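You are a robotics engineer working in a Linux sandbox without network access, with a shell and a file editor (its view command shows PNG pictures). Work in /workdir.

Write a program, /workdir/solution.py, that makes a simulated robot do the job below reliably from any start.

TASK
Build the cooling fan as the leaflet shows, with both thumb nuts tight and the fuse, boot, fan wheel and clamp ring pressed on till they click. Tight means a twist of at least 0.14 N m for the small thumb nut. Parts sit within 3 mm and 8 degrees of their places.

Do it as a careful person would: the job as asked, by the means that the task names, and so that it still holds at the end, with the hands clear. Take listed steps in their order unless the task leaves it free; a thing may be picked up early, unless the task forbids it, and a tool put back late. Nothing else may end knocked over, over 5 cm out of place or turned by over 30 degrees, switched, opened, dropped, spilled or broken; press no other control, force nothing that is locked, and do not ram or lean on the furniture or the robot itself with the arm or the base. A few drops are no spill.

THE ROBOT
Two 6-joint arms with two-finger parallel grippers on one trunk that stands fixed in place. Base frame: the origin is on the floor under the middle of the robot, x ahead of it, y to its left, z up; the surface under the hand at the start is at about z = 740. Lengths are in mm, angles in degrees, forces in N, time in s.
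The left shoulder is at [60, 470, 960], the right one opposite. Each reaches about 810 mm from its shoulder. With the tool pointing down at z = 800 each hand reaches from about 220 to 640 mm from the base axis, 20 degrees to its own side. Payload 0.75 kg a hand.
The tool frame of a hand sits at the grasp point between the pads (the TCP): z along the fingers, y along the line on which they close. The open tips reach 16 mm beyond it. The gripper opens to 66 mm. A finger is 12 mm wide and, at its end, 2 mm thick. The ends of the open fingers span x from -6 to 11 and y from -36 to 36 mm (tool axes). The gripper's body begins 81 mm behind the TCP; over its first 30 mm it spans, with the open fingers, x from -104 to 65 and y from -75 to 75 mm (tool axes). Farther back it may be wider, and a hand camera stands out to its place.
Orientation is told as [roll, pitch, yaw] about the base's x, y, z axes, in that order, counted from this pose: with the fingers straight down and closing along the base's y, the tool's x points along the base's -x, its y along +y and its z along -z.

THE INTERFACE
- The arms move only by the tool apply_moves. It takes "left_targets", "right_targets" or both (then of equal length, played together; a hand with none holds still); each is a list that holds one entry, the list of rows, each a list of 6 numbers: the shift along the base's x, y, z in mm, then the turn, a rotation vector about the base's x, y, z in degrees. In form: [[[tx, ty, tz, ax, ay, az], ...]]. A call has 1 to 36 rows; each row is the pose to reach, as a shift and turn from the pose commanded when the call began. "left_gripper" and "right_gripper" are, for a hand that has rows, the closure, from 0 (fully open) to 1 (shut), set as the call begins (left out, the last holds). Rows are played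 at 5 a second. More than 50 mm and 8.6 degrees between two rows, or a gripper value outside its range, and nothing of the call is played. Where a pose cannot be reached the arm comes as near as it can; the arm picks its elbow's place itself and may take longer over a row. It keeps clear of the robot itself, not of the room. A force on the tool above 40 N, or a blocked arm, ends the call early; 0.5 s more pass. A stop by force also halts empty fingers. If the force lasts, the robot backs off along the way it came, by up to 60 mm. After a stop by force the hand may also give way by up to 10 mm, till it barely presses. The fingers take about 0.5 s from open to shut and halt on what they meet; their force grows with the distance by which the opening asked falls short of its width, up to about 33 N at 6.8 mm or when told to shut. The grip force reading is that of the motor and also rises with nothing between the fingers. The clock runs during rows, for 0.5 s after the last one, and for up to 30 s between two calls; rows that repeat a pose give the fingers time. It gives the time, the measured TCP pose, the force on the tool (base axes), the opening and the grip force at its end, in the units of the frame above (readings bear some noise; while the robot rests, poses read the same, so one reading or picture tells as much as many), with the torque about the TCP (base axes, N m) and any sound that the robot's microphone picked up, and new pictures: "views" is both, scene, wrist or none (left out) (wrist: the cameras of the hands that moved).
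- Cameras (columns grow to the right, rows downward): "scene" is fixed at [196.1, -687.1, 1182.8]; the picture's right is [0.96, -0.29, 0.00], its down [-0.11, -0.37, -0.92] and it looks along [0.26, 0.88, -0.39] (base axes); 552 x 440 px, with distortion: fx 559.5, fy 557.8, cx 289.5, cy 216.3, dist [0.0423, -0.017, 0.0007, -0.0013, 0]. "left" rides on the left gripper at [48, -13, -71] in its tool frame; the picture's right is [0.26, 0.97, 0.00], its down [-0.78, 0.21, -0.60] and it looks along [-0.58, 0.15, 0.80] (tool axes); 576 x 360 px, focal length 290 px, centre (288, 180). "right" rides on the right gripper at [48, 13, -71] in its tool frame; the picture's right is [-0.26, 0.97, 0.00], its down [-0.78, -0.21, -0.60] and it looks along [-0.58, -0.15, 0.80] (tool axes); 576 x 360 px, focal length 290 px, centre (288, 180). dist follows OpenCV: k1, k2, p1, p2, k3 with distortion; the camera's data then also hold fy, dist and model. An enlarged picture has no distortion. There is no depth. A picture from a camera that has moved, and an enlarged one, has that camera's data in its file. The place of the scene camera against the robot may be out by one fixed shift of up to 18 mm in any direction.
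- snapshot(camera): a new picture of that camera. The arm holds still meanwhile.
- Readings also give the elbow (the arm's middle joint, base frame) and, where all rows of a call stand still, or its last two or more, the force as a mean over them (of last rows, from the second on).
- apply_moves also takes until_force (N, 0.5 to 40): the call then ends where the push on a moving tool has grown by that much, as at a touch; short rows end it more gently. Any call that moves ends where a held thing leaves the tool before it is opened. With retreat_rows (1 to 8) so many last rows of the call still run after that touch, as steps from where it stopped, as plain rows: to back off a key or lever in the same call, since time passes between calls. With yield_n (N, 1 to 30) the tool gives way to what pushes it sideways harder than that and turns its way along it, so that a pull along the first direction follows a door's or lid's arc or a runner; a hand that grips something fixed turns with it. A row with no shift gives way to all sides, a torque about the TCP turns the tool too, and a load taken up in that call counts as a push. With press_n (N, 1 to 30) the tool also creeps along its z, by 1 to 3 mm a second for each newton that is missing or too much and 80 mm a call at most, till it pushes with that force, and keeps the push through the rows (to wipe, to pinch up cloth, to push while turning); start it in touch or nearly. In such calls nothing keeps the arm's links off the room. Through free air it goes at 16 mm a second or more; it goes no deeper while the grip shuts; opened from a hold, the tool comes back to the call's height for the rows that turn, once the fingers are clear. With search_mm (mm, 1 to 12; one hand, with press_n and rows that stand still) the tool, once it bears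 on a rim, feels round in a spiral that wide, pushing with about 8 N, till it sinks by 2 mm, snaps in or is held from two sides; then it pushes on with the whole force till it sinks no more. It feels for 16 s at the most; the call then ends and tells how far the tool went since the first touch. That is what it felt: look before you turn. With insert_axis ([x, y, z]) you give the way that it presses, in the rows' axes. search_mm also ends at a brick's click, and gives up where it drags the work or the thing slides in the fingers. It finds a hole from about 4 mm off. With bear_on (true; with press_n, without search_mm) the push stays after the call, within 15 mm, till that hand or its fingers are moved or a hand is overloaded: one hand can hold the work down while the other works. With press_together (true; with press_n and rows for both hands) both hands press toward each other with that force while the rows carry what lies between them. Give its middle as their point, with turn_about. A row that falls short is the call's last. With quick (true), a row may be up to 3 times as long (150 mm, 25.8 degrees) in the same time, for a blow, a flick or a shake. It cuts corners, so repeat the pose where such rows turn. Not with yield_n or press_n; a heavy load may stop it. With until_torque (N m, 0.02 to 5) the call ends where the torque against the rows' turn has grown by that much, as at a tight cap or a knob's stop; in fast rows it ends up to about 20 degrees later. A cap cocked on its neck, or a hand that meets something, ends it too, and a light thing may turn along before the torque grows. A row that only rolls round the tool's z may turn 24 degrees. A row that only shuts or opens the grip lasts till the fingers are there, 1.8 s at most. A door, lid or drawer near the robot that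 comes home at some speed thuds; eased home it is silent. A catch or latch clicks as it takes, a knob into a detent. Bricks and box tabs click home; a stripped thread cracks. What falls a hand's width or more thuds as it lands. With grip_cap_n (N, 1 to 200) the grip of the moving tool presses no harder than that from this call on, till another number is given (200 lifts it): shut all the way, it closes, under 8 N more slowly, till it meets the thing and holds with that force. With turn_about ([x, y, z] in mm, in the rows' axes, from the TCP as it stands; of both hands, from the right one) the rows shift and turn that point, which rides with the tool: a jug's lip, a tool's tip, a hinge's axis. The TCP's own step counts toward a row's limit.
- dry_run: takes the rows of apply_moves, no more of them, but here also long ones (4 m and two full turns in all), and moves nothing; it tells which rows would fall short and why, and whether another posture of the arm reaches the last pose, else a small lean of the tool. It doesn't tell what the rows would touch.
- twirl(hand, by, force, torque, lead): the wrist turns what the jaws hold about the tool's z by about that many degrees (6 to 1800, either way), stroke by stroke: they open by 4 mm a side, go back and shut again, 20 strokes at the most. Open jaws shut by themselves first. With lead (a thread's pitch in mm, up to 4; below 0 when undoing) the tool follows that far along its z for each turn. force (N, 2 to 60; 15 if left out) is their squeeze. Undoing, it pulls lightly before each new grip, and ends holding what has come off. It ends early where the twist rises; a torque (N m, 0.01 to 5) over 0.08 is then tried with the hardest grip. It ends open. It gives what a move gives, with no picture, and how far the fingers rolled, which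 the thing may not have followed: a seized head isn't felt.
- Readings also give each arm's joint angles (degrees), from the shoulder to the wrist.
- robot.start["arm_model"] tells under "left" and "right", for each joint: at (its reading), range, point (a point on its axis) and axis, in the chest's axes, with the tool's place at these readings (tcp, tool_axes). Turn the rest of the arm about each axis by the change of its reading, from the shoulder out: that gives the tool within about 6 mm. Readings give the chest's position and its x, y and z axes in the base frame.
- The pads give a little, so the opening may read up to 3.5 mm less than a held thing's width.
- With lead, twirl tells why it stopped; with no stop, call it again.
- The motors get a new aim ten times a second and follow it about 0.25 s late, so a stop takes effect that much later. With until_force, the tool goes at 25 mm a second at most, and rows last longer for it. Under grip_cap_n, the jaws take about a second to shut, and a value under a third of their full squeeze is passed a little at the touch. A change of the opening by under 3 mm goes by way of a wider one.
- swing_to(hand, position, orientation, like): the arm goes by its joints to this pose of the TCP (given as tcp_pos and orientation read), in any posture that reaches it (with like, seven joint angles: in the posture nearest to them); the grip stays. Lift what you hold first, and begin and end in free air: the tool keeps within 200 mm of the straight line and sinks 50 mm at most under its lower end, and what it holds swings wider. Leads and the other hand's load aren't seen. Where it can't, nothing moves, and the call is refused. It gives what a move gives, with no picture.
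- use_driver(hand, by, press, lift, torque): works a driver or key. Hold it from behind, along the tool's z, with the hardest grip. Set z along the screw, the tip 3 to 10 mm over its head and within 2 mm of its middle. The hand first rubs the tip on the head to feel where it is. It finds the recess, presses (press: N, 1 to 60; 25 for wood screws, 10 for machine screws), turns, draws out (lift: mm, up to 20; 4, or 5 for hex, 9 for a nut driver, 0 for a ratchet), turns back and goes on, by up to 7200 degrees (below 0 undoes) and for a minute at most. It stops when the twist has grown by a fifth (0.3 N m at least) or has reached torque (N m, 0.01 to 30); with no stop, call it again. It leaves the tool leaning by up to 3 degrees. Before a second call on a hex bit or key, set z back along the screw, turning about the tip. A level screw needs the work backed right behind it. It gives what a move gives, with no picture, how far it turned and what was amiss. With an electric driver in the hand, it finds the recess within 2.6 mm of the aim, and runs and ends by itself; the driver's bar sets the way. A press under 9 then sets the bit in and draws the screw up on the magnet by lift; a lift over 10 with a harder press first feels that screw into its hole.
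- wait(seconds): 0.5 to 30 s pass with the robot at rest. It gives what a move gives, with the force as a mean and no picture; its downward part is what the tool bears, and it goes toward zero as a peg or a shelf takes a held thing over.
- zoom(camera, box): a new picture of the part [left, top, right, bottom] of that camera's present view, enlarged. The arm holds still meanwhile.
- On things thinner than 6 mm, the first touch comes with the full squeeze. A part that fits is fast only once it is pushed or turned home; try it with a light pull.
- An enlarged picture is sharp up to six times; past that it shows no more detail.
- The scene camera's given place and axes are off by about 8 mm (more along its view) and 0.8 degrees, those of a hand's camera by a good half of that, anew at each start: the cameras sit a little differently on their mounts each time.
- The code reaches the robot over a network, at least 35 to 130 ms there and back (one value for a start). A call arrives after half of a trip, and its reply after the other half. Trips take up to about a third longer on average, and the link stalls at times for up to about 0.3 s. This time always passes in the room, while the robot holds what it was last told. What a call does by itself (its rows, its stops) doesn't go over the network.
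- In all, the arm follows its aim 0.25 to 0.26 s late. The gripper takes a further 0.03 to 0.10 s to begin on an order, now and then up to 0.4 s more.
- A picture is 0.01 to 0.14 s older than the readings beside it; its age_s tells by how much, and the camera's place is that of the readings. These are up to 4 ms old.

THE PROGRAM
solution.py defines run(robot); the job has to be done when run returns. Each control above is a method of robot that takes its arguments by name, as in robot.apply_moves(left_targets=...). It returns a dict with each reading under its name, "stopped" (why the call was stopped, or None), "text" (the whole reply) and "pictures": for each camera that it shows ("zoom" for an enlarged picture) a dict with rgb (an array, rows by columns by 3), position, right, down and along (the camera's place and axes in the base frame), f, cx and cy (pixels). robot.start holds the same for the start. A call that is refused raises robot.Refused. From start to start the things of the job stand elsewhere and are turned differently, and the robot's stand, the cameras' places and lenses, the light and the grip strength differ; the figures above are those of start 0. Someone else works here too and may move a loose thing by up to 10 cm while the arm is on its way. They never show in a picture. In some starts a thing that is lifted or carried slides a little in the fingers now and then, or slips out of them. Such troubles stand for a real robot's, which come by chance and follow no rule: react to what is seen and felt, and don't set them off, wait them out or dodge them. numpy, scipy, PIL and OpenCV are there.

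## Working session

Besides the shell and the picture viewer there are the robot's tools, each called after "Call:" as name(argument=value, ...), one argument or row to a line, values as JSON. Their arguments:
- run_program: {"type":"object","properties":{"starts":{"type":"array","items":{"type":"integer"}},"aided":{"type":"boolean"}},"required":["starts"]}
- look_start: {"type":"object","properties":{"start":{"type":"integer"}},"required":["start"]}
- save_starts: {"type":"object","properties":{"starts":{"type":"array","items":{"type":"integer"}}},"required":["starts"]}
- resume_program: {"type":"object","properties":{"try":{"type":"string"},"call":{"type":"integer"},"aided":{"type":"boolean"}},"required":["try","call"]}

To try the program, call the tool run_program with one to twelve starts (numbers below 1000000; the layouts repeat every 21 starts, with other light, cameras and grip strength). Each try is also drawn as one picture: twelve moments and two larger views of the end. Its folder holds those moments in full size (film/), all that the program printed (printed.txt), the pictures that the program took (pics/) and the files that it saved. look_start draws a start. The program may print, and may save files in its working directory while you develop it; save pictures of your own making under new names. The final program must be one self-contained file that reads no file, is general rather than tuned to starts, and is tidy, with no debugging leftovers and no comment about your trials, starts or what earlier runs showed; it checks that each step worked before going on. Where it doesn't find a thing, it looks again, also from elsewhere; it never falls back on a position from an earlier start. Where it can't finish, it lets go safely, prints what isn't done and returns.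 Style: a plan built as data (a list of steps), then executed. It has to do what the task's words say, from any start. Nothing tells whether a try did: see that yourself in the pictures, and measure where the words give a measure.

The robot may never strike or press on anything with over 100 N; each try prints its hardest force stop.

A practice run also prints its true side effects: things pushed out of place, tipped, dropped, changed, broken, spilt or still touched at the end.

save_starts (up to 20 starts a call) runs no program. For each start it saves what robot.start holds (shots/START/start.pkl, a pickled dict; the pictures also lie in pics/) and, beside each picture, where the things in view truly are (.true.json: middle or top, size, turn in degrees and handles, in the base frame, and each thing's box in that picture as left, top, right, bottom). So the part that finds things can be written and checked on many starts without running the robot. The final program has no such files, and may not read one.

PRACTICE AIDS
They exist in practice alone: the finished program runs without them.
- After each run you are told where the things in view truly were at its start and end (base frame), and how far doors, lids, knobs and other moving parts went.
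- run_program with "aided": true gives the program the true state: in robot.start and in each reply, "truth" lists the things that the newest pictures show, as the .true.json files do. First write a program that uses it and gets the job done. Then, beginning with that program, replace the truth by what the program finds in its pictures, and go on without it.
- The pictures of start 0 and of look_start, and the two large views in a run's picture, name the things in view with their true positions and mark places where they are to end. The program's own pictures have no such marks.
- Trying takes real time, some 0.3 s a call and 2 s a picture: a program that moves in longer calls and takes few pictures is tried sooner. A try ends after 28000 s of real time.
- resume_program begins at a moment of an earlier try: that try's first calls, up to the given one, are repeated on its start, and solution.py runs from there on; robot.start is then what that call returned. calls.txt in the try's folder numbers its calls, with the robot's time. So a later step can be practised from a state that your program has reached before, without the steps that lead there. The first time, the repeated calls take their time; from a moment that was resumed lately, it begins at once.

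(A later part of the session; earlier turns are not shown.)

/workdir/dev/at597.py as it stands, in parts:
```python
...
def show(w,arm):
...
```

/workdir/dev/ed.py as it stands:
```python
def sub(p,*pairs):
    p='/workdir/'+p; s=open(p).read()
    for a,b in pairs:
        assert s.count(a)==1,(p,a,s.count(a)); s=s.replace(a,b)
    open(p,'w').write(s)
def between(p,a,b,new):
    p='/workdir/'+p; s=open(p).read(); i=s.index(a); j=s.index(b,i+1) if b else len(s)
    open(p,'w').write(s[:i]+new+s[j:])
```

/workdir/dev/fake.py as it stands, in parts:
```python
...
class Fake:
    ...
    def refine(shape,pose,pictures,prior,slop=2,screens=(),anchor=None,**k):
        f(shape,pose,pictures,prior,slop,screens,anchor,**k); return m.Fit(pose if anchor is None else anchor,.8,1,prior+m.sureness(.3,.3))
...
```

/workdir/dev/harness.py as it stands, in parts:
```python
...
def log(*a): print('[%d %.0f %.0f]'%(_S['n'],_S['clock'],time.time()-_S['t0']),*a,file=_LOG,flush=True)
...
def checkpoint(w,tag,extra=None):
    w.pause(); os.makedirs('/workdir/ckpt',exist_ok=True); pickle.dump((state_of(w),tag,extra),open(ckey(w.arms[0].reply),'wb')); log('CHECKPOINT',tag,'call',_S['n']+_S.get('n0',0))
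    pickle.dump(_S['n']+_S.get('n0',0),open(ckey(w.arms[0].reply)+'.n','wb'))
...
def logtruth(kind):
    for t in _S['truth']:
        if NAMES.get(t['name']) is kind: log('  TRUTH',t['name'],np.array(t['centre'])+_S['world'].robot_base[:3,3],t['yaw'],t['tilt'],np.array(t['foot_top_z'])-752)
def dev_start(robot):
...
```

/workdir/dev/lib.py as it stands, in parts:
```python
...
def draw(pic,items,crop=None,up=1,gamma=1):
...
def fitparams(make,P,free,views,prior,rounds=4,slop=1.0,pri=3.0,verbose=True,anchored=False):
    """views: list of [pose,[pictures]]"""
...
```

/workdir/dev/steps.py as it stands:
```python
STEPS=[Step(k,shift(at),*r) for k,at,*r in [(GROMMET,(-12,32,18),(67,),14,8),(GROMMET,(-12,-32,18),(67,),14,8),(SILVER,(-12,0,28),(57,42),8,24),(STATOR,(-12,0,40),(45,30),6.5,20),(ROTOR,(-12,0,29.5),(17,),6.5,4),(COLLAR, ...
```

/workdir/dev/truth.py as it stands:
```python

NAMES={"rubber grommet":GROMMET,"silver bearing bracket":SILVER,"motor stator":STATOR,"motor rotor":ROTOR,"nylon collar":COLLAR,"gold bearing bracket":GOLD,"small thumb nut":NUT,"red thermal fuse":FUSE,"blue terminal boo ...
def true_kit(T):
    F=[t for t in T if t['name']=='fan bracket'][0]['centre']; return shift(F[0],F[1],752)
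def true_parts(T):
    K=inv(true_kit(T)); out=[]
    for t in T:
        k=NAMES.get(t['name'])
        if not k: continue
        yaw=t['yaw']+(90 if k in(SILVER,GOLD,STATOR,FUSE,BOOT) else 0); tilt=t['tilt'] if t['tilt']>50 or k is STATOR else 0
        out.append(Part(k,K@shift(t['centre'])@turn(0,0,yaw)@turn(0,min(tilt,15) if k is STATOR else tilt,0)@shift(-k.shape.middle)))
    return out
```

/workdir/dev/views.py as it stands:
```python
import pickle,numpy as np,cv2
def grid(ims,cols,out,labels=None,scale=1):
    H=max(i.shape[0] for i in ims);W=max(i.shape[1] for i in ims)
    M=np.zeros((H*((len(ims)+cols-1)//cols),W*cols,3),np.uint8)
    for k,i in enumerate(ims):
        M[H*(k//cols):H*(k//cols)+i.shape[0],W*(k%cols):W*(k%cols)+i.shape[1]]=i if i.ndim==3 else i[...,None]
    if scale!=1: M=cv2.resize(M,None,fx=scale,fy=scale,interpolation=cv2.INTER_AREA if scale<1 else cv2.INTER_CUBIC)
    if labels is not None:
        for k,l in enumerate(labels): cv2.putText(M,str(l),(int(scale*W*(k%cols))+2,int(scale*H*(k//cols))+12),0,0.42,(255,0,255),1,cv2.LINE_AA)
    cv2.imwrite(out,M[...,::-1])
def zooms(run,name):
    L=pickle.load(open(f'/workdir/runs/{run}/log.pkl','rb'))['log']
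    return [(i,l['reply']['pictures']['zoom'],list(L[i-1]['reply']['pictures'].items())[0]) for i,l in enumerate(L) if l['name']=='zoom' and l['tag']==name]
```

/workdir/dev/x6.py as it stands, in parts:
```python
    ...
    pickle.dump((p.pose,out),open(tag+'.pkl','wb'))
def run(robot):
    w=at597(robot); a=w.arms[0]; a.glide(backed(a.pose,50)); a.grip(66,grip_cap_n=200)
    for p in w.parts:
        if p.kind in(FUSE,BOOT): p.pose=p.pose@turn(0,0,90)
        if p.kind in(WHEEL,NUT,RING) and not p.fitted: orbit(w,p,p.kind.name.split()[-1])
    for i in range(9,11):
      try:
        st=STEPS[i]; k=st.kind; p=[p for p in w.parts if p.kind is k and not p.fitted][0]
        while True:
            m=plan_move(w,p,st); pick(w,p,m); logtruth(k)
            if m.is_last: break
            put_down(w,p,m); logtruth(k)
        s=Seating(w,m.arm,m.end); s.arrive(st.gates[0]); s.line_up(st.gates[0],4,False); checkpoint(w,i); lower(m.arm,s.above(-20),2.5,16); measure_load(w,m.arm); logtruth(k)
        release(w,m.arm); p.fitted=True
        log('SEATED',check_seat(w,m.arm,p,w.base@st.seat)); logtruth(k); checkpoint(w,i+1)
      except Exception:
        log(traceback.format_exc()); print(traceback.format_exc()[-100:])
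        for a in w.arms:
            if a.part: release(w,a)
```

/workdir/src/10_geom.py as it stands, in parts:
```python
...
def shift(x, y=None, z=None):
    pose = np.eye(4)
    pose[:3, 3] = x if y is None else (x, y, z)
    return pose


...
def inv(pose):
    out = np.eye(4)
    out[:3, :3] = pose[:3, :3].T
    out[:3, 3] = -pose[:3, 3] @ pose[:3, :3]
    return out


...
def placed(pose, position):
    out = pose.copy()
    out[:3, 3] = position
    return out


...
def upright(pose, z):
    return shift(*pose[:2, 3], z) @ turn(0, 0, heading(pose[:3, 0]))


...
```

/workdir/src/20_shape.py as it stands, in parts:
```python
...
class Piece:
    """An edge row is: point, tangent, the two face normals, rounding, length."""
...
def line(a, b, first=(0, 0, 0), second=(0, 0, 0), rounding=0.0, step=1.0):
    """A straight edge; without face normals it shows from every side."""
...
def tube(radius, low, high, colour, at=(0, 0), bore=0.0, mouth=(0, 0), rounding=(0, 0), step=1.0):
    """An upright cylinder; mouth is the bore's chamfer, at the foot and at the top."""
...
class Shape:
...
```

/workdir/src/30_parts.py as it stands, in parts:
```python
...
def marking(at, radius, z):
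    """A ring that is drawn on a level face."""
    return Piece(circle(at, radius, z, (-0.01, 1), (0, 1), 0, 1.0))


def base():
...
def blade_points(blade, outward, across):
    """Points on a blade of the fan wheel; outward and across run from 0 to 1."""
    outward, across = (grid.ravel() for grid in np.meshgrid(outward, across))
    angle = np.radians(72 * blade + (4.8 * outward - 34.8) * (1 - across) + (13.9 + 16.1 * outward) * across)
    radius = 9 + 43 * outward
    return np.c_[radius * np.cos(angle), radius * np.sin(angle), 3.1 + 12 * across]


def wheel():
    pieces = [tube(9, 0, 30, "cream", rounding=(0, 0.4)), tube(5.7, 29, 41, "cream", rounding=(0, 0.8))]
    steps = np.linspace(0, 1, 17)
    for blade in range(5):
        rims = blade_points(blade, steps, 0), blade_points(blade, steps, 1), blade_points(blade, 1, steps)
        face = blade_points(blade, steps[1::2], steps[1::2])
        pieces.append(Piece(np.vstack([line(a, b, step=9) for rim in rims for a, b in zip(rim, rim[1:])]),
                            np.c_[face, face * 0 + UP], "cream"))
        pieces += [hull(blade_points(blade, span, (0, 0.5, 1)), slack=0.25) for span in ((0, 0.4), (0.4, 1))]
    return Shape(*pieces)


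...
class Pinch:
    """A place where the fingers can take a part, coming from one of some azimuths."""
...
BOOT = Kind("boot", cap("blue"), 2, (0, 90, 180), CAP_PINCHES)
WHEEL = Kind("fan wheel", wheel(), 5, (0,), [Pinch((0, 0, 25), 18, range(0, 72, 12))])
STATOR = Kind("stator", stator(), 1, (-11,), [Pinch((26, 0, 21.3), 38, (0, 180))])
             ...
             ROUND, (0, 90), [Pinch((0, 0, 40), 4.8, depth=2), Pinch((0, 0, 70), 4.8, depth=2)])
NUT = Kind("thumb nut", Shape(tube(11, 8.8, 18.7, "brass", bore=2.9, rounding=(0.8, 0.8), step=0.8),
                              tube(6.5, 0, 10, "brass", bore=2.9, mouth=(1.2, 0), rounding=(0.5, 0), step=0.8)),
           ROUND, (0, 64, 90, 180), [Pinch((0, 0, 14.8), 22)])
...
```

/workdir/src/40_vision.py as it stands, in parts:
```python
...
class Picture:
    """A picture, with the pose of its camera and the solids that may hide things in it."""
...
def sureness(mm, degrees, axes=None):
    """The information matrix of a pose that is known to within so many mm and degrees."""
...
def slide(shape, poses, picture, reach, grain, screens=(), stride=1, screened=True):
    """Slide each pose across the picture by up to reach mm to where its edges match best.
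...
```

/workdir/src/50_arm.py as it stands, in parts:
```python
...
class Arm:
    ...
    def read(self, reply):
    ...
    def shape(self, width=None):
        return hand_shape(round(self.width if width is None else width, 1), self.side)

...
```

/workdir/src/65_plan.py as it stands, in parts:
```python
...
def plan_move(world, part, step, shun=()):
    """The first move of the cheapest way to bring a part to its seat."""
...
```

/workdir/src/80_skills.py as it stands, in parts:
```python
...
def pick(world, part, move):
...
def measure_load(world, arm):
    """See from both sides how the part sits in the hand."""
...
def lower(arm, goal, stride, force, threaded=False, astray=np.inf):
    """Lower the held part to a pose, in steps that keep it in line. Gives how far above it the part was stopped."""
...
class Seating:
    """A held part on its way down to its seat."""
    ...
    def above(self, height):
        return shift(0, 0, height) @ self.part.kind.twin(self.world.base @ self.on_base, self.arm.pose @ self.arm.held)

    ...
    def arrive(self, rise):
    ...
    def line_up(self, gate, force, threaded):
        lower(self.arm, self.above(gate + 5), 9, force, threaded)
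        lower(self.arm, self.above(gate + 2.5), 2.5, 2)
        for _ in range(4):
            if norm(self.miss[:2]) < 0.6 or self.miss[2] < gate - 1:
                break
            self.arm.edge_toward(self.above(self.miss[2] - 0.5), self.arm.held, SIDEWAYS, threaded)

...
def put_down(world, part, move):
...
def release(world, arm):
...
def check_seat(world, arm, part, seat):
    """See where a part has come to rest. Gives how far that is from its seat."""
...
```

Call:
resume_program(
  try="025_start7",
  call=597,
  aided=true,
)

```text
start 7: the program ran to its end; ended at 1017 s after 293 calls; force stops 0; side effects: none; picture: runs/028_start7/film.png
truly, at the start (base frame, mm): rubber grommet middle [442.0, 192.0, 757.0], turned 92.0 degrees; rubber grommet middle [485.0, 141.0, 757.0], turned 31.0 degrees; silver bearing bracket middle [605.0, 312.0, 754.0], turned 108.0 degrees; motor stator middle [399.0, 78.0, 762.0], turned 74.0 degrees; motor rotor middle [606.0, 220.0, 793.0], turned 97.0 degrees; nylon collar middle [333.0, -55.0, 744.0], turned -137.0 degrees; gold bearing bracket middle [436.0, -190.0, 762.0], turned 88.0 degrees; small thumb nut middle [507.0, -265.0, 761.0], turned 131.0 degrees; small thumb nut middle [477.0, -135.0, 761.0], turned -178.0 degrees; red thermal fuse middle [434.0, -267.0, 760.0], turned -176.0 degrees; blue terminal boot middle [579.0, -90.0, 760.0], turned -24.0 degrees; fan wheel middle [645.0, -252.0, 772.0], turned -126.0 degrees; clamp ring middle [320.0, 14.0, 744.0], turned 105.0 degrees; fan bracket middle [562.0, 10.0, 794.0], turned -90.0 degrees; fan job board middle [555.0, 10.0, 752.0], turned -90.0 degrees
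truly, at the end (base frame, mm): rubber grommet middle [549.0, 42.0, 775.0], turned 46.0 degrees; rubber grommet middle [550.0, -22.0, 775.0], turned 73.0 degrees; silver bearing bracket middle [550.0, 10.0, 786.0], turned 91.0 degrees; motor stator middle [566.0, 11.0, 803.0], turned -90.0 degrees; motor rotor middle [550.0, 10.0, 823.0], turned 81.0 degrees; nylon collar middle [550.0, 10.0, 813.0], turned -77.0 degrees; gold bearing bracket middle [549.0, 10.0, 818.0], turned 90.0 degrees; small thumb nut middle [550.0, 42.0, 836.0], turned -166.0 degrees; small thumb nut middle [477.0, -135.0, 761.0], turned -178.0 degrees; red thermal fuse middle [587.0, 22.0, 825.0], turned -87.0 degrees; blue terminal boot middle [587.0, 0.0, 824.0], turned -93.0 degrees; fan wheel middle [645.0, -252.0, 772.0], turned -126.0 degrees; clamp ring middle [320.0, 14.0, 744.0], turned 105.0 degrees; fan bracket middle [562.0, 10.0, 794.0], turned -90.0 degrees; fan job board middle [555.0, 10.0, 752.0], turned -90.0 degrees; fan leaflet middle [816.0, 94.0, 873.0], turned -89.0 degrees
truly, parts that move: second window handle turns from 0 (shut) to 90 (open) degrees: 0 at the start, 0 to 0 on the way, 0 at the end
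```

```bash
cd /workdir; grep -v "bearings\|travel\|glide" runs/028_start7/log.txt | cut -c1-170 | awk '/PLAN|TRUTH|TEXT|SEATED/{print;next} /CHECKPOINT/{f=!f;print;next} f' | head -90
```

```text
[108 835 77] PLAN fuse [-128. -277.    8.] right (0, 0, 11.5) az -176 lean 5 -> [-200.  -60.  -12.] az -150 lean 5 [54. 52. 64. -1. 69. 24.] 25
[125 851 88]   TRUTH red thermal fuse [-129. -278.   42.] -176.0 1 [33. 50.]
[137 866 98]   TRUTH red thermal fuse [-202.  -58.   -4.] -150.0 0 [-12.   5.]
[137 866 98] PLAN fuse [-203.  -61.   -4.] left (0, 0, 11.5) az -107 lean 35 -> [28.  9. 64.] az -44 lean 35 [-40.  56.  49.  -4.  39.   9.] 0.0
[153 885 110]   TRUTH red thermal fuse [-203.  -57.   24.] -150.0 1 [16. 33.]
[174 906 147] CHECKPOINT 9 call 771
[175 907 149]     edge [26.5  9.5 71.5] [ 0.1 -0.6  0.2] p0 F [-5  4  3] 14.5
[176 908 150]     edge [26.6  9.3 70.5] [-0.  -0.4  0.6] p0 F [0 0 6] 14.5
[177 908 153]     edge [26.2  9.7 68.5] [ 0.2 -0.5  0.4] p0 F [-4  3  5] 14.5
[178 909 155]     edge [26.8  9.5 68.3] [ 0.2 -0.7  0.3] p0 F [-4  5  7] 14.5
[179 910 156]     edge [26.8  9.5 68.1] [ 0.2 -0.7  0.2] p0 F [-6  4  8] 14.5
[180 911 158]    TEXT apply_moves ['heard: snap']
[180 911 158]     edge [26.4  9.8 66.2] [ 0.3 -0.6  0.8] p2 F [0 0 8] 14.5
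[181 912 160]     edge [26.4  9.8 65.4] [ 0.4 -0.5  0.8] p0 F [-9  6  7] 14.5
[182 912 162]     edge [26.5  9.7 65.3] [ 0.4 -0.5  0.7] p0 F [-2  2  8] 14.5
[183 913 164]     edge [27.1  9.3 64.9] [ 0.1 -0.7  0.8] p0 F [ 2 -1 12] 14.5
[184 914 166]     edge [27.2  9.4 64.8] [ 0.1 -0.8  0.5] p2 F [-1  1 11] 14.5
[185 915 168]     edge [27.3  9.4 64.7] [-0.  -0.8  0.5] p5 F [ 6 -4 15] 14.5
[186 916 170]     edge [27.2  9.5 64.4] [ 0.1 -0.8  0.4] p8 F [ 4 -4 17] 14.5
[187 916 172]     edge [26.6 10.1 61.9] [ 0.1 -0.5  0.6] p13 F [-1  1 21] 14.5
[188 917 174]     edge [26.7  9.9 61.9] [-0.2 -0.3  0.7] p6 F [ 3 -1 17] 14.3
[189 918 176]     edge [26.8  9.8 61.8] [-0.2 -0.3  0.6] p9 F [-1  0 22] 14.3
[190 919 178]     edge [26.9  9.8 61.6] [-0.3 -0.2  0.7] p14 F [ 1  0 27] 14.3
[194 920 183]  refit o010 fuse sc 0.43 sh 0.40 gr -0.4 [26.56 10.16 61.43] tilt [-0.6  1.2] yaw -178.2 moved [-0.16 -0.35  0.44 -0.63 -0.11  0.3 ]
[194 920 183]   TRUTH red thermal fuse [26. 12. 72.] -87.0 1 [63. 81.]
[196 923 188]   grip 21.3 -> 21.3 0.0 moved [ 0.32 -1.13  1.39 -0.23 -0.19 -0.11]
[201 926 191]  refit o011 fuse sc 0.76 sh 1.00 gr -5.0 [26.58 10.53 64.49] tilt [-0.2 -0.1] yaw -171.9 moved [ 0.33  0.56  0.49  0.09 -0.16  7.54]
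[201 926 191] SEATED [ 0.33  0.56  0.49  0.09 -0.16  7.54]
[201 926 191]   TRUTH red thermal fuse [26. 12. 72.] -87.0 0 [64. 81.]
[202 928 192] CHECKPOINT 10 call 799
[202 928 193] PLAN boot [  17. -100.    8.] right (0, 0, 11.5) az 66 lean 30 -> [-120.  -20.    0.] az 59 lean 30 [ 49.  47.  79.  12.  26. -21.] 25
[218 942 203]   TRUTH blue terminal boot [  18. -100.   39.] -24.0 0 [31. 48.]
[230 960 222]   TRUTH blue terminal boot [-120.  -16.    8.] -27.0 0 [ 0. 17.]
[230 960 223] PLAN boot [-120.  -18.    9.] right (0, 0, 11.5) az 108 lean 39 -> [ 26. -12.  64.] az 45 lean 40 [41. 58. 46.  3. 37. -6.] 0.0
[245 975 234]   TRUTH blue terminal boot [-120.  -16.   38.] -27.0 0 [29. 46.]
[266 996 282] CHECKPOINT 10 call 863
[267 996 284]     edge [ 27.  -11.2  72.2] [ 0.9 -0.2  0.5] p0 F [-5 -4  3] 14.5
[268 997 288]     edge [ 26.9 -11.8  70.6] [ 0.8 -0.1  0.5] p0 F [ 1 -1  4] 14.5
[269 998 291]     edge [ 27.  -11.8  70.3] [ 0.8 -0.1  0.5] p0 F [2 1 5] 14.5
[270 999 293]     edge [ 26.5 -11.9  69.6] [1.1 0.3 0.2] p0 F [-5 -5  6] 14.5
[271 1000 296]     edge [ 27.  -11.5  69.4] [1.  0.1 0.5] p0 F [-1 -1  6] 14.5
[272 1001 298]     edge [ 27.1 -11.4  69.1] [ 0.7 -0.2  0.4] p0 F [ 1 -1  7] 14.5
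[273 1001 301]     edge [ 27.1 -11.6  68. ] [ 0.7 -0.2  0.3] p2 F [8 6 9] 14.5
[274 1002 304]     edge [ 27.  -11.6  67.8] [ 0.7 -0.1  0.2] p0 F [ 0 -1  7] 14.5
[275 1003 307]     edge [ 27.2 -11.6  67.8] [ 0.8 -0.2  0. ] p1 F [-4 -4  9] 14.5
[276 1004 310]     edge [ 27.  -11.9  67.3] [ 0.9 -0.   0.3] p3 F [ 2  2 11] 14.5
[277 1004 313]    TEXT apply_moves ['heard: snap']
[277 1004 313]     edge [ 26.9 -11.9  64.7] [1.  0.2 0.4] p6 F [ 3  3 14] 14.5
[278 1005 316]     edge [ 27.  -11.7  64.6] [1.  0.2 0.6] p2 F [ 3  1 11] 14.5
[279 1006 318]     edge [ 27.1 -11.7  64.5] [1.  0.2 0.4] p4 F [ 4  4 15] 14.5
[280 1007 321]     edge [ 27.2 -11.8  64.5] [ 0.7 -0.1  0.2] p7 F [-2 -2 18] 14.5
[281 1008 324]     edge [ 27.1 -11.8  64.5] [1.  0.2 0.3] p11 F [ 6  3 23] 14.5
[285 1009 330]  refit o021 boot sc 0.70 sh 0.98 gr -1.1 [ 26.84 -11.44  64.38] tilt [-1.3 -1.9] yaw 1.5 moved [-0.8  -0.51  0.75  0.88 -1.31  0.74]
[285 1009 330]   TRUTH blue terminal boot [ 25. -10.  72.] -93.0 0 [64. 81.]
[287 1012 340]   grip 21.5 -> 21.6 0.2 moved [ 1.08 -1.1   0.28 -0.11 -0.1  -0.12]
[292 1015 344]  refit o022 boot sc 0.77 sh 1.00 gr -0.6 [ 26.11 -11.66  64.85] tilt [-0.2 -0.8] yaw 0.5 moved [-0.34  0.36  0.85  0.81 -0.19  0.02]
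[292 1015 344]  refit o023 boot sc 0.77 sh 1.00 gr -0.6 [ 26.12 -11.66  64.84] tilt [-0.3 -0.8] yaw 0.5 moved [-0.33  0.36  0.84  0.84 -0.28 -0.01]
[292 1015 344] SEATED [-0.34  0.36  0.85  0.81 -0.19  0.02]
[292 1015 344]   TRUTH blue terminal boot [ 25. -10.  72.] -93.0 0 [64. 81.]
[293 1016 345] CHECKPOINT 11 call 890
```

```bash
cd /workdir
cd dev; python - <<'EOF'
from lib import *
def load(f):
    pose,L=pickle.load(open(f,'rb')); return pose,[Picture(dict(rgb=d['rgb'],f=d['focal'],cx=d['centre'][0]+.5,cy=d['centre'][1]+.5),d['camera']) for d in L]
ims=[]
for n,k in (('wheel',WHEEL),('nut',NUT)):
    pose,P=load(f'/workdir/runs/028_start7/{n}.pkl'); print(n,len(P))
    f=refine(k.shape,pose,P,sureness((3,3,.3),(.1,.1,5)),3); print(f.score,f.pose[:3,3])
    ims+=[draw(p,[(k.shape,f.pose)]) for p in P[:6]]
grid(ims,3,'/tmp/a.png',scale=.9)
EOF
```

```text
wheel 5
0.3093454448187666 [  84.63 -263.1     6.5 ]
nut 9
0.3087489820995788 [ -84.77 -146.96    1.25]
```

View /tmp/a.png

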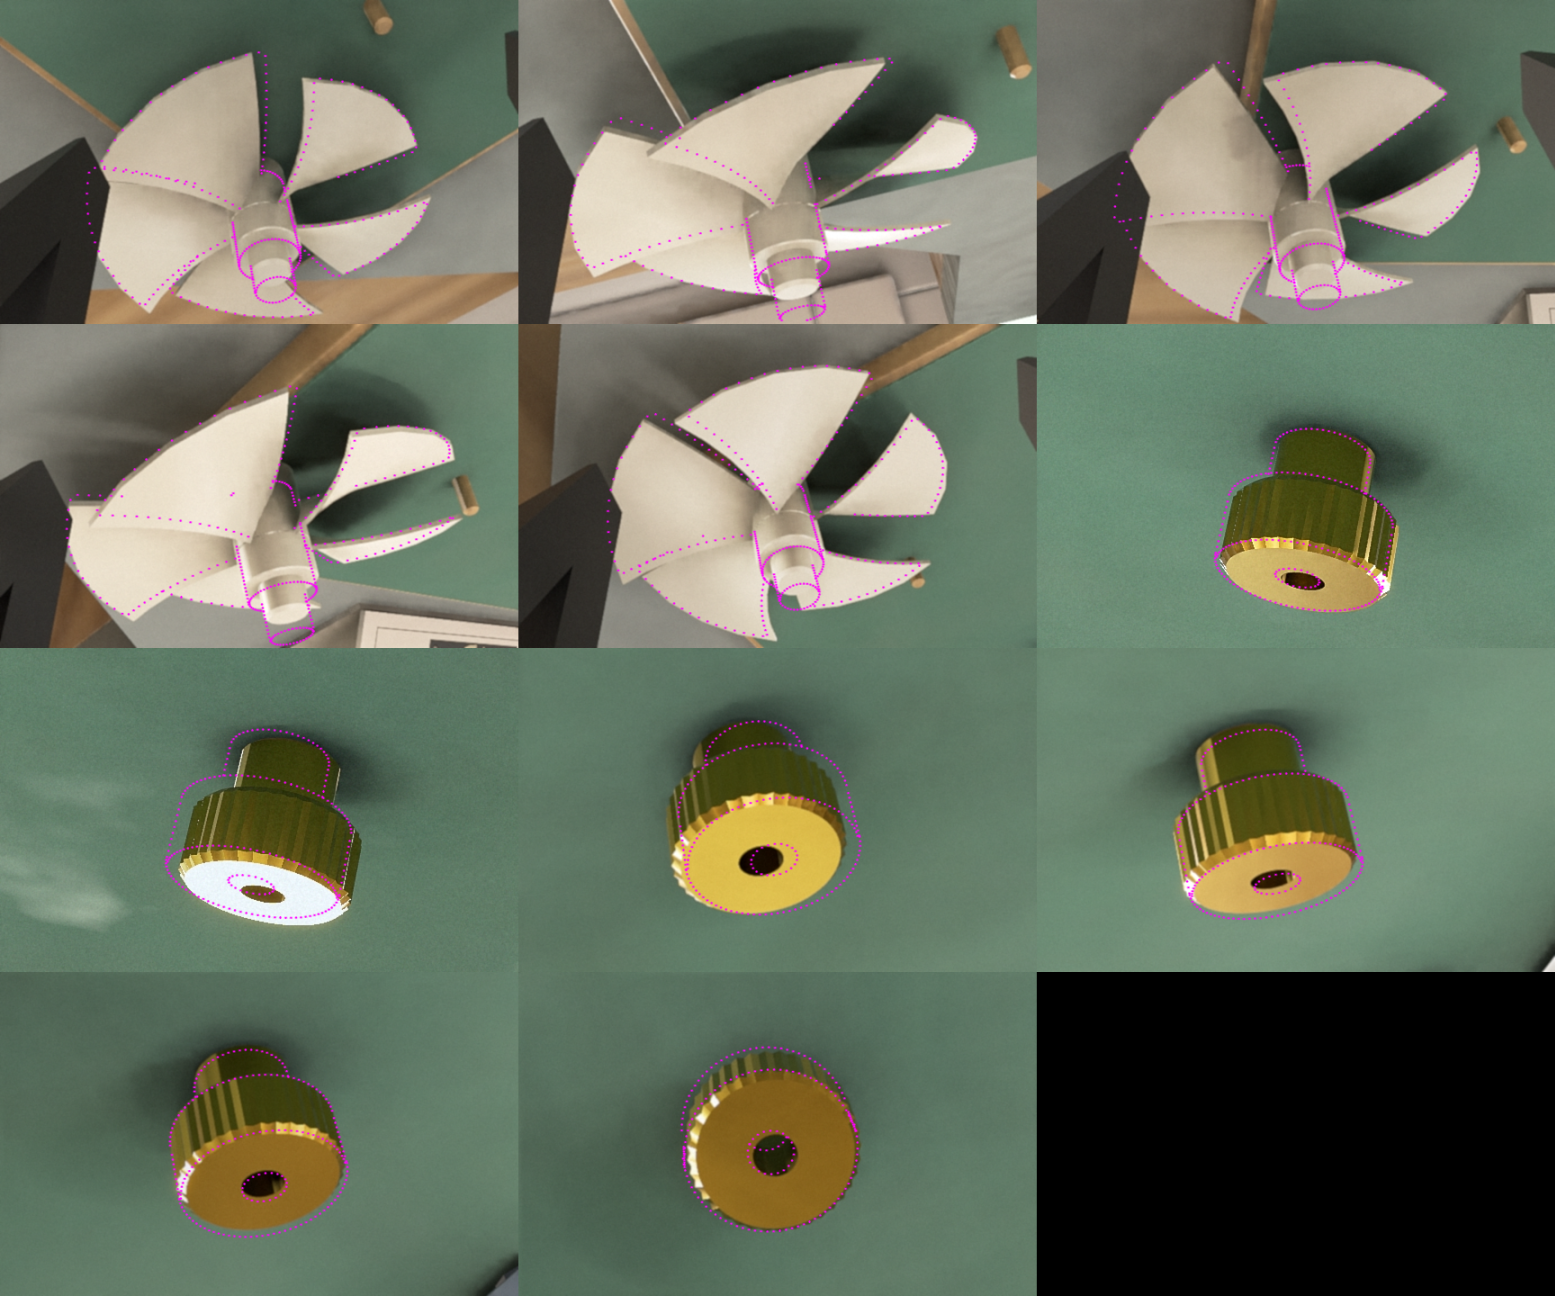

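```bash
cd /workdir/dev; cat >> lib.py <<'EOF'
def unslim(d): return Picture(dict(rgb=d['rgb'],f=d['focal'],cx=d['centre'][0]+.5,cy=d['centre'][1]+.5),d['camera'])
def loadviews(f):
    pose,L=pickle.load(open(f,'rb')); return pose,[unslim(d) for d in L]
import inspect as _insp
def defaults(f): return {k:v.default for k,v in _insp.signature(f).parameters.items()}
EOF
cat > geo8.py <<'EOF'
from lib import *
def wheel(R=52,hr=9.6,hh=32,h0=21.5,lr=7.5,sr=5.8,top=41,a0=-34.8,a1=-30,am=0,b0=13.9,b1=30,bm=0,za0=9.5,za1=9.5,zam=0,zb0=21.5,zb1=21.5,zbm=0):
    t=np.linspace(0,1,15); r=8+(R-8)*t; w=4*t*(1-t)
    cyl=lambda r,a,z:np.c_[r*np.cos(np.radians(a)),r*np.sin(np.radians(a)),z]
    E=[]
    for k in range(5):
        for c in (cyl(r,72*k+a0+(a1-a0)*t+am*w,za0+(za1-za0)*t+zam*w),cyl(r,72*k+b0+(b1-b0)*t+bm*w,zb0+(zb1-zb0)*t+zbm*w),cyl(R,72*k+a1+(b1-a1)*t,za1+(zb1-za1)*t)):
            E+=[line(p,q,step=9) for p,q in zip(c,c[1:])]
    H=[replace(p,planes=p.planes@inv(shift(0,0,6.4)),slack=.9) for p in WHEEL.shape.hulls]
    return Shape(Piece(np.vstack(E)),tube(lr,0,22,'cream'),tube(hr,h0,hh,'cream',rounding=(.4,.4)),tube(sr,hh-1,top,'cream',rounding=(0,.8)),*H)
def nut(r=11,k0=9,top=18.7,hr=6.5,bore=2.7,c0=.8,c1=.8,m=9.8):
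    return Shape(tube(r,k0,top,'brass',bore=bore,rounding=(c0,c1),step=.8),tube(hr,0,10,'brass',bore=2.9,mouth=(1.2,0),rounding=(.5,0),step=.8),marking((0,0),m,top))
pose,P=loadviews('/workdir/runs/028_start7/wheel.pkl'); pose=upright(refine(WHEEL.shape,pose,P,sureness((3,3,.3),(.1,.1,5)),3).pose,0)
V=[[pose,[p],pose] for p in P]; D=defaults(wheel)
for sl in(2.5,1.5): D=fitparams(wheel,D,[k for k in D if k not in('R','top','a1')],V,sureness(1.5,(.4,.4,.6)),rounds=6,slop=sl,anchored=True)
ims=[draw(v[1][0],[(wheel(**D),v[0])]) for v in V]; print([v[0][:3,3] for v in V])
pose,P=loadviews('/workdir/runs/028_start7/nut.pkl'); pose=shift(-85,-146,0); D=defaults(nut)
V=[[slide(nut(),[pose],p,4,.4)[0][1],[p],pose] for p in P]
D=fitparams(nut,D,[k for k in D if k!='r'],V,sureness(2,(.4,.4,.6)),rounds=6,slop=.8,anchored=True); print([v[0][:3,3] for v in V])
ims+=[draw(v[1][0],[(nut(**D),v[0])]) for v in V[:4]]
grid(ims,3,'/tmp/a.png',scale=.8)
EOF
python geo8.py
```

```text
scores [0.68 0.62 0.61 0.59 0.64]
hr=10.057(0.02), hh=32.190(0.04), h0=21.717(0.05), lr=9.913(0.02), sr=6.129(0.02), a0=-32.594(0.41), am=-0.210(0.22), b0=16.884(0.24), b1=30.723(0.10), bm=-1.268(0.15), za0=11.729(0.19), za1=10.560(0.05), zam=0.389(0.10), zb0=21.947(0.08), zb1=22.731(0.04), zbm=0.448(0.06)
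scores [0.68 0.63 0.64 0.61 0.67]
hr=10.067(0.02), hh=32.215(0.04), h0=21.686(0.06), lr=10.023(0.02), sr=6.136(0.02), a0=-35.005(0.29), am=0.952(0.18), b0=17.188(0.24), b1=30.963(0.10), bm=-1.399(0.15), za0=10.810(0.15), za1=10.512(0.05), zam=0.733(0.09), zb0=21.873(0.08), zb1=22.748(0.04), zbm=0.574(0.06)
[array([  83.84, -262.79,    0.72]), array([  83.62, -263.06,    0.39]), array([  83.22, -263.33,    0.99]), array([  82.74, -264.21,    1.28]), array([  83.98, -263.71,    1.47])]
scores [0.76 0.78 0.71 0.76 0.72 0.64 0.75 0.72 0.69]
k0=8.957(0.07), top=19.225(0.03), hr=6.466(0.02), bore=2.819(0.02), c0=1.535(0.12), c1=1.541(0.04), m=10.181(0.02)
[array([ -84.15, -147.43,    0.71]), array([ -80.96, -147.29,    0.28]), array([ -83.51, -148.92,   -0.98]), array([ -82.88, -147.12,   -0.81]), array([ -83.35, -145.66,   -1.65]), array([ -83.88, -145.52,   -2.9 ]), array([ -84.38, -145.42,    1.4 ]), array([ -84.55, -144.85,    0.59]), array([ -83.92, -148.89,    1.12])]
```

View /tmp/a.png

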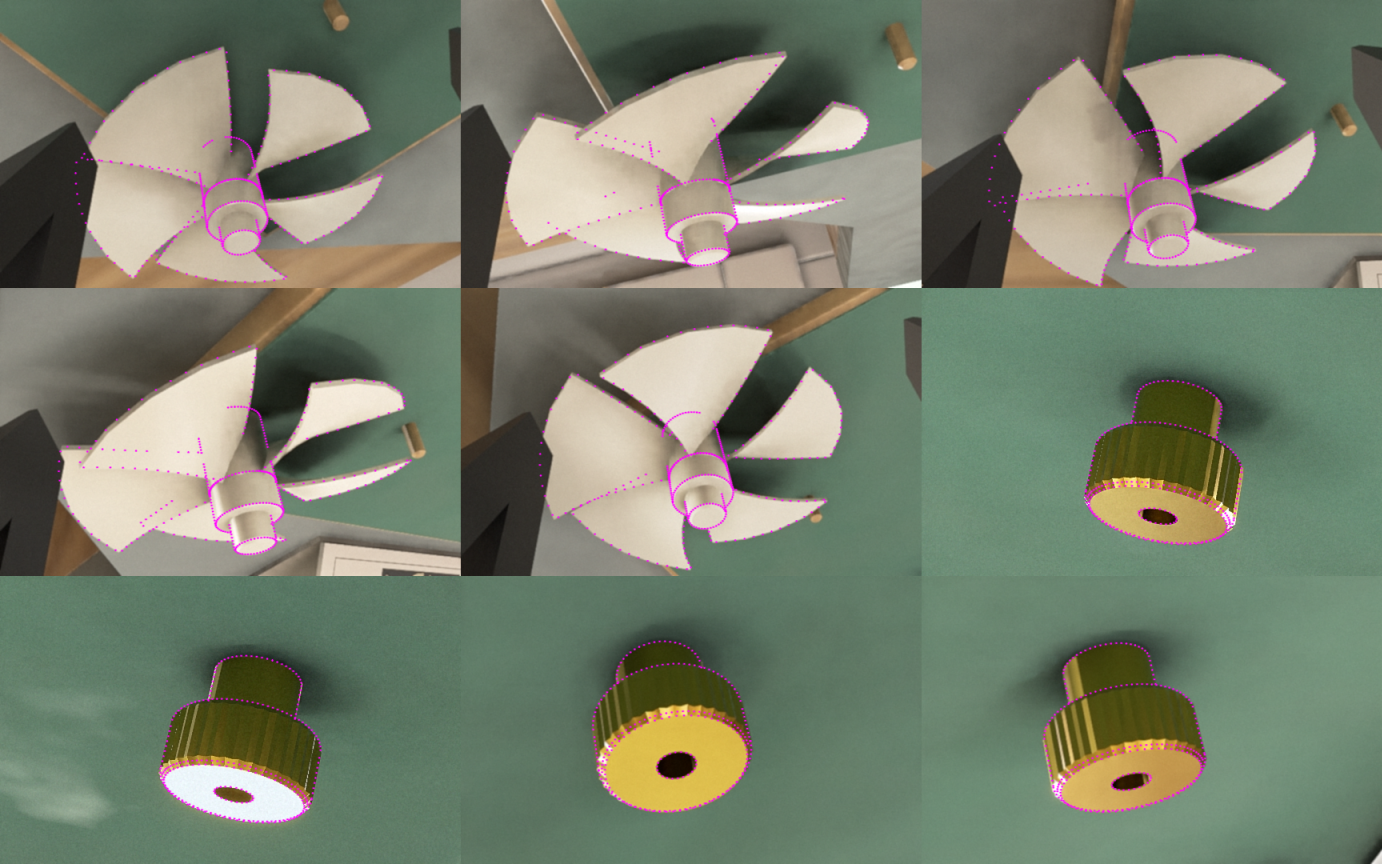

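```bash
cd /workdir; python - <<'EOF'
exec(open('dev/ed.py').read())
sub('src/30_parts.py',
('''(4.8 * outward - 34.8) * (1 - across) + (13.9 + 16.1 * outward) * across)
    radius = 9 + 43 * outward
    return np.c_[radius * np.cos(angle), radius * np.sin(angle), 3.1 + 12 * across]''',
'''(4.2 * outward - 34) * (1 - across) + (16.6 + 14 * outward) * across)
    radius = 10 + 42 * outward
    return np.c_[radius * np.cos(angle), radius * np.sin(angle), 11 + 11.7 * across]'''),
('''[tube(9, 0, 30, "cream", rounding=(0, 0.4)), tube(5.7, 29, 41, "cream", rounding=(0, 0.8))]''','''[tube(10, 0, 32.1, "cream", rounding=(0, 0.4)), tube(6.05, 31, 41, "cream", rounding=(0, 0.8))]'''),
('[Pinch((0, 0, 25), 18, range(0, 72, 12))]','[Pinch((0, 0, 28.5), 20, range(0, 72, 12)),\n                                             Pinch((0, 0, 37.5), 12, range(0, 72, 12), 1.5)]'),
('''tube(11, 8.8, 18.7, "brass", bore=2.9, rounding=(0.8, 0.8), step=0.8),''','''tube(11, 9, 19.1, "brass", bore=2.8, rounding=(1.5, 1.5), step=0.8), marking((0, 0), 10.1, 19.1),'''))
open('dev/x6.py','w').write('''
def run(robot):
    w,first,extra=dev_start(robot)
    STEPS[11].seat[2,3]=89.5; STEPS[11].gates=(22,)
    for i in range(first,13):
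      try:
        st=STEPS[i]; k=st.kind; p=[p for p in w.parts if p.kind is k and not p.fitted][0]
        while True:
            m=plan_move(w,p,st); pick(w,p,m); logtruth(k)
            if m.is_last: break
            put_down(w,p,m); logtruth(k)
        if k is WHEEL: show(w,m.arm)
        s=Seating(w,m.arm,m.end); s.arrive(st.gates[0]); s.line_up(st.gates[0],4,False); checkpoint(w,i); lower(m.arm,s.above(-20),2.5,22); measure_load(w,m.arm); logtruth(k)
        release(w,m.arm); p.fitted=True
        log('SEATED',check_seat(w,m.arm,p,placed(w.base@st.seat,p.pose[:3,3]))); logtruth(k); checkpoint(w,i+1)
        if k is WHEEL: STEPS[12].seat[2,3]=p.pose[2,3]+32; STEPS[12].gates=(9,)
      except Exception:
        log(traceback.format_exc()); print(traceback.format_exc()[-100:])
        for a in w.arms:
            if a.part: release(w,a)
''')
EOF
./build.sh dev/truth.py dev/harness.py dev/steps.py dev/at597.py dev/x6.py
```

```text
1846 solution.py
```

Call:
resume_program(
  try="028_start7",
  call=890,
  aided=true,
)

```text
start 7: the program ran to its end; ended at 1160 s after 140 calls; force stops 0; side effects: none; picture: runs/029_start7/film.png
truly, at the start (base frame, mm): rubber grommet middle [442.0, 192.0, 757.0], turned 92.0 degrees; rubber grommet middle [485.0, 141.0, 757.0], turned 31.0 degrees; silver bearing bracket middle [605.0, 312.0, 754.0], turned 108.0 degrees; motor stator middle [399.0, 78.0, 762.0], turned 74.0 degrees; motor rotor middle [606.0, 220.0, 793.0], turned 97.0 degrees; nylon collar middle [333.0, -55.0, 744.0], turned -137.0 degrees; gold bearing bracket middle [436.0, -190.0, 762.0], turned 88.0 degrees; small thumb nut middle [507.0, -265.0, 761.0], turned 131.0 degrees; small thumb nut middle [477.0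, -135.0, 761.0], turned -178.0 degrees; red thermal fuse middle [434.0, -267.0, 760.0], turned -176.0 degrees; blue terminal boot middle [579.0, -90.0, 760.0], turned -24.0 degrees; fan wheel middle [645.0, -252.0, 772.0], turned -126.0 degrees; clamp ring middle [320.0, 14.0, 744.0], turned 105.0 degrees; fan bracket middle [562.0, 10.0, 794.0], turned -90.0 degrees; fan job board middle [555.0, 10.0, 752.0], turned -90.0 degrees
truly, at the end (base frame, mm): rubber grommet middle [550.0, 42.0, 775.0], turned 46.0 degrees; rubber grommet middle [550.0, -22.0, 775.0], turned 73.0 degrees; silver bearing bracket middle [550.0, 10.0, 786.0], turned 91.0 degrees; motor stator middle [567.0, 10.0, 803.0], turned -89.0 degrees; motor rotor middle [550.0, 10.0, 823.0], turned 75.0 degrees; nylon collar middle [550.0, 10.0, 813.0], turned -83.0 degrees; gold bearing bracket middle [550.0, 10.0, 818.0], turned 90.0 degrees; small thumb nut middle [550.0, 42.0, 836.0], turned -166.0 degrees; small thumb nut middle [477.0, -135.0, 761.0], turned -178.0 degrees; red thermal fuse middle [587.0, 22.0, 825.0], turned -87.0 degrees; blue terminal boot middle [588.0, 0.0, 824.0], turned -93.0 degrees; fan wheel middle [549.0, 10.0, 862.0], turned -159.0 degrees; clamp ring middle [550.0, 10.0, 879.0], turned 50.0 degrees; fan bracket middle [562.0, 10.0, 794.0], turned -90.0 degrees; fan job board middle [555.0, 10.0, 752.0], turned -90.0 degrees; fan leaflet middle [816.0, 94.0, 873.0], turned -89.0 degrees
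truly, parts that move: second window handle turns from 0 (shut) to 90 (open) degrees: 0 at the start, 0 to 0 on the way, 0 at the end
```

```bash
cd /workdir; grep -v "bearings\|travel\|glide" runs/029_start7/log.txt | cut -c1-170 | awk '/PLAN|TRUTH|TEXT|SEATED|refit|Trouble|Error/{print;next} /CHECKPOINT/{f=!f;print;next} f' | head -90
```

```text
[0 0 316] PLAN fan wheel [  83. -262.   20.] right (0, 0, 28.5) az 53 lean 40 -> [-12.  -1.  90.] az 36 lean 40 [ 47.  50.  54. -13.  38.  18.] 0.0
[4 1020 319]  refit o001 fan wheel sc 0.71 sh 0.64 gr 1.6 [  83.8  -264.76    0.72] tilt [-0.3 -0.5] yaw -115.8 moved [ 0.73 -2.88  1.22  0.44 -0.32 10.18]
[8 1024 322]  refit o002 fan wheel sc 0.70 sh 0.83 gr 0.9 [  83.54 -265.34    0.53] tilt [-0.3 -0.8] yaw -115.9 moved [-0.26 -0.59 -0.19  0.33 -0.01 -0.04]
[16 1032 339]  refit o003 fan wheel sc 0.64 sh 0.81 gr 0.2 [  83.28 -265.26   31.72] tilt [ 1.7 -0.4] yaw 29.0 moved [-0.15  0.55  1.34  0.08  1.18  0.27]
[16 1032 339]   TRUTH fan wheel [  83. -261.   50.] -126.0 2 [27. 73.]
[28 1058 363]  refit o005 fan wheel sc 0.49 sh 0.91 gr 1.1 [-13.97   1.58 125.84] tilt [0.3 0.5] yaw -1.4 moved [ 0.22  0.7  -0.55 -0.87  0.43 -1.67]
[33 1061 366]  refit o006 fan wheel sc 0.50 sh 0.90 gr -1.0 [-11.72   0.18 118.5 ] tilt [0.4 1. ] yaw -0.6 moved [ 0.36 -0.18  0.32  0.41 -0.17  0.27]
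[41 1069 382] CHECKPOINT 11 call 931
[42 1070 384]     edge [-10.8  -1.7 106.8] [-1.1 -0.1 -0.3] p0 F [2 2 2] 18.7
[43 1070 386]     edge [-10.9  -1.4 105. ] [-1.  -0.3 -0.2] p0 F [1 2 2] 18.7
[44 1071 387]     edge [-10.5  -1.8 103.1] [-0.8 -0.2 -0.7] p0 F [2 2 2] 18.7
[45 1072 390]     edge [-10.8  -1.6 101.6] [-0.8 -0.4 -0.4] p0 F [1 2 3] 18.7
[46 1073 391]     edge [-10.8  -1.3 100. ] [-0.7 -0.5 -0.3] p0 F [2 3 2] 18.7
[47 1074 393]     edge [-11.1  -1.2  98.9] [-0.6 -0.5 -0.3] p0 F [2 2 2] 18.7
[48 1074 395]     edge [-10.6  -1.9  97.5] [-0.6 -0.6 -0.2] p0 F [2 2 2] 18.7
[49 1075 399]     edge [-10.8  -1.3  95.9] [-0.5 -0.7 -0.2] p0 F [1 2 2] 18.7
[50 1076 401]     edge [-11.   -1.4  95.3] [-0.4 -0.7 -0.2] p0 F [3 1 2] 18.7
[51 1077 404]    TEXT apply_moves ['heard: snap']
[51 1077 404]     edge [-11.6  -0.7  92.2] [-0.1 -0.7 -0.3] p0 F [2 2 5] 18.7
[52 1078 407]     edge [-12.1  -0.5  91.6] [-0.2 -0.8 -0.1] p0 F [-3 -3  2] 18.7
[53 1078 410]     edge [-12.   -0.5  91.4] [-0.5 -0.9 -0.4] p0 F [-6 -6  4] 18.7
[54 1079 412]     edge [-11.3   0.4  91.3] [-0.2 -1.  -0.1] p2 F [-1  0 11] 18.7
[55 1080 415]     edge [-11.2   0.2  91.2] [-0.2 -1.  -0.1] p5 F [-2  0 13] 18.7
[56 1081 418]     edge [-11.2  -0.   91.2] [-0.  -0.8 -0.1] p8 F [ 3  5 19] 18.7
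[57 1082 421]     edge [-11.3  -0.6  90.8] [-0.2 -0.9 -0.5] p13 F [-3 -3 25] 18.7
[58 1082 424]     edge [-11.6  -0.9  90.7] [-0.3 -0.7 -0.3] p18 F [-2 -2 32] 18.7
[62 1084 429]  refit o007 fan wheel sc 0.53 sh 0.84 gr 2.0 [-11.99  -0.62  90.64] tilt [-1.   0.1] yaw 1.2 moved [ 0.65  0.37 -0.09  0.26 -0.33  0.91]
[62 1084 429]   TRUTH fan wheel [-12.   1. 110.] -153.0 1 [ 89. 131.]
[64 1087 437]   grip 25.7 -> 25.7 0.1 moved [ 0.63 -0.41  0.32  0.   -0.01  0.1 ]
[69 1090 442]  refit o008 fan wheel sc 0.48 sh 1.00 gr -1.3 [-11.8   -0.93  91.37] tilt [-0.1  0.3] yaw 3.0 moved [ 0.19 -0.32  0.72 -0.27 -0.07  2.47]
[69 1090 442] SEATED [ 0.19 -0.32  0.72 -0.27 -0.07  2.47]
[69 1090 442]   TRUTH fan wheel [-12.   0. 110.] -153.0 0 [ 90. 131.]
[70 1091 443] CHECKPOINT 12 call 960
[70 1091 444] PLAN clamp ring [-242.    4.   -8.] left (0, 0, 6.2) az -15 lean 30 -> [-12.  -1. 123.] az -59 lean 30 [-41.  52.  45. -12.  54.  24.] 0.0
[74 1098 448]  refit o009 clamp ring sc 0.73 sh 1.00 gr -0.8 [-242.22    1.49  -12.32] tilt [-0.  0.] yaw 103.5 moved [-0.22 -2.51  0.18 -0.   -0.04 -1.54]
[77 1100 449]  refit o010 clamp ring sc 0.76 sh 1.00 gr 0.3 [-242.32    1.63  -12.09] tilt [-0.3  0. ] yaw 102.6 moved [-0.1   0.14  0.23 -0.02 -0.21 -0.83]
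[86 1110 456]  refit o011 clamp ring sc 0.81 sh 0.94 gr -0.5 [-244.07    2.     16.3 ] tilt [ 2.  -0.2] yaw -12.7 moved [ 0.3  -0.11  0.36  0.06  1.75  2.43]
[86 1110 456]   TRUTH clamp ring [-243.    4.   21.] 104.0 1 [16. 26.]
[94 1123 468]  refit o012 clamp ring sc 0.73 sh 0.90 gr -3.4 [-10.7    1.38 147.72] tilt [1.  2.2] yaw -59.8 moved [ 0.82 -1.05 -0.98 -2.52  0.89 -0.71]
[99 1126 472]  refit o013 clamp ring sc 0.75 sh 0.90 gr -3.4 [-12.3   -1.77 138.58] tilt [-0.4 -0.8] yaw -60.7 moved [-0.08  0.03  0.24  1.43 -0.4  -0.4 ]
[105 1132 476] CHECKPOINT 12 call 995
[106 1133 477]     edge [-11.5  -2.6 132.6] [ 0.4 -0.6 -0. ] p0 F [ 1 -1  2] 18.5
[107 1133 477]     edge [-11.   -1.7 130.6] [ 0.7 -0.8 -0.1] p0 F [-2  2  1] 18.5
[108 1134 478]     edge [-11.3  -1.9 129.9] [ 0.7 -0.7 -0. ] p0 F [ 2 -2  2] 18.5
[109 1135 480]     edge [-12.3  -1.5 126.3] [ 0.9 -0.4 -0. ] p0 F [-8  6 -1] 18.5
[110 1136 483]     edge [-11.5  -2.1 124.5] [ 0.9 -0.4 -0. ] p0 F [0 0 2] 18.5
[111 1137 485]     edge [-11.9  -1.8 124.2] [ 1.  -0.4 -0. ] p0 F [-8  7  0] 18.5
[112 1138 487]     edge [-10.9  -2.3 123.6] [ 0.7 -0.6  0. ] p0 F [-3  2  3] 18.5
[113 1138 490]    TEXT apply_moves ['heard: snap']
[113 1138 490]     edge [-13.5  -2.2 123. ] [ 1.   0.1 -0. ] p2 F [ 4 -2  8] 18.5
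[114 1139 492]     edge [-11.2  -3.6 122.4] [0.  0.  0.2] p5 F [ 3 -3 14] 18.5
[115 1140 494]     edge [-12.6  -2.5 121.6] [ 0.4  0.5 -0.1] p8 F [-1  1 16] 18.5
[116 1141 497]     edge [-11.7  -3.1 121.3] [0.4 0.1 0. ] p3 F [ 1 -2 11] 18.5
[117 1142 499]     edge [-12.   -3.1 121.2] [ 0.3  0.3 -0.5] p6 F [-6  4 13] 18.5
[118 1142 502]     edge [-12.4  -2.6 121. ] [ 0.6  0.5 -0.4] p9 F [-5  3 19] 18.5
[119 1143 505]     edge [-12.4  -2.  120. ] [ 1.   0.6 -0.2] p14 F [-6  4 24] 18.5
[120 1144 508]     edge [-11.6  -3.2 120.1] [ 0.9  0.5 -0.2] p6 F [-7  5 14] 18.7
[121 1145 510]     edge [-12.3  -2.8 119.7] [ 0.9  0.9 -0.2] p10 F [-1  1 20] 18.7
[122 1146 512]     edge [-13.1  -0.1 110.5] [ 1.6  1.6 -0.5] p15 F [ 2 -1 21] 18.7
[123 1147 515]     edge [-11.2  -2.6 110.4] [ 0.7  1.2 -0.5] p7 F [-5  4 17] 18.7
[124 1147 517]     edge [-12.2  -2.4 110.1] [ 0.9  1.5 -0.7] p11 F [-7  5 20] 18.7
[125 1148 521]     edge [-12.2  -1.7 109.2] [ 1.1  1.7 -0.7] p16 F [-7  6 26] 19.1
[126 1149 523]     edge [-11.2  -2.1 108.9] [ 0.9  1.5 -0.5] p8 F [-5  4 17] 18.9
[127 1150 526]     edge [-11.2  -2.1 108.8] [ 1.   1.5 -0.8] p12 F [-6  5 21] 18.9
[128 1151 528]     edge [-11.6  -1.8 108.6] [ 1.2  1.7 -0.9] p17 F [-3  3 28] 18.9
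[132 1152 534]  refit o014 clamp ring sc 0.46 sh 0.28 gr 3.9 [-11.9   -3.18 111.92] tilt [-0.9  5.1] yaw -61.9 moved [ 0.28 -1.82  3.09 -6.33 -2.43 -0.08]
[132 1152 534]   TRUTH clamp ring [-12.  -2. 126.] 51.0 1 [122. 131.]
[134 1155 542]   grip 25.9 -> 26.0 0.1 moved [-0.7   0.49  0.61  0.18  0.09 -0.1 ]
[139 1158 546]  refit o015 clamp ring sc 0.53 sh 0.42 gr 4.4 [-12.87  -1.7  112.19] tilt [4.5 3.1] yaw -62.0 moved [-0.97  1.48  0.26 -3.1   4.48  0.  ]
[139 1158 546] SEATED [-0.97  1.48  0.26 -3.1   4.48  0.  ]
[139 1158 546]   TRUTH clamp ring [-12.   0. 127.] 50.0 0 [122. 131.]
[140 1160 547] CHECKPOINT 13 call 1030
```

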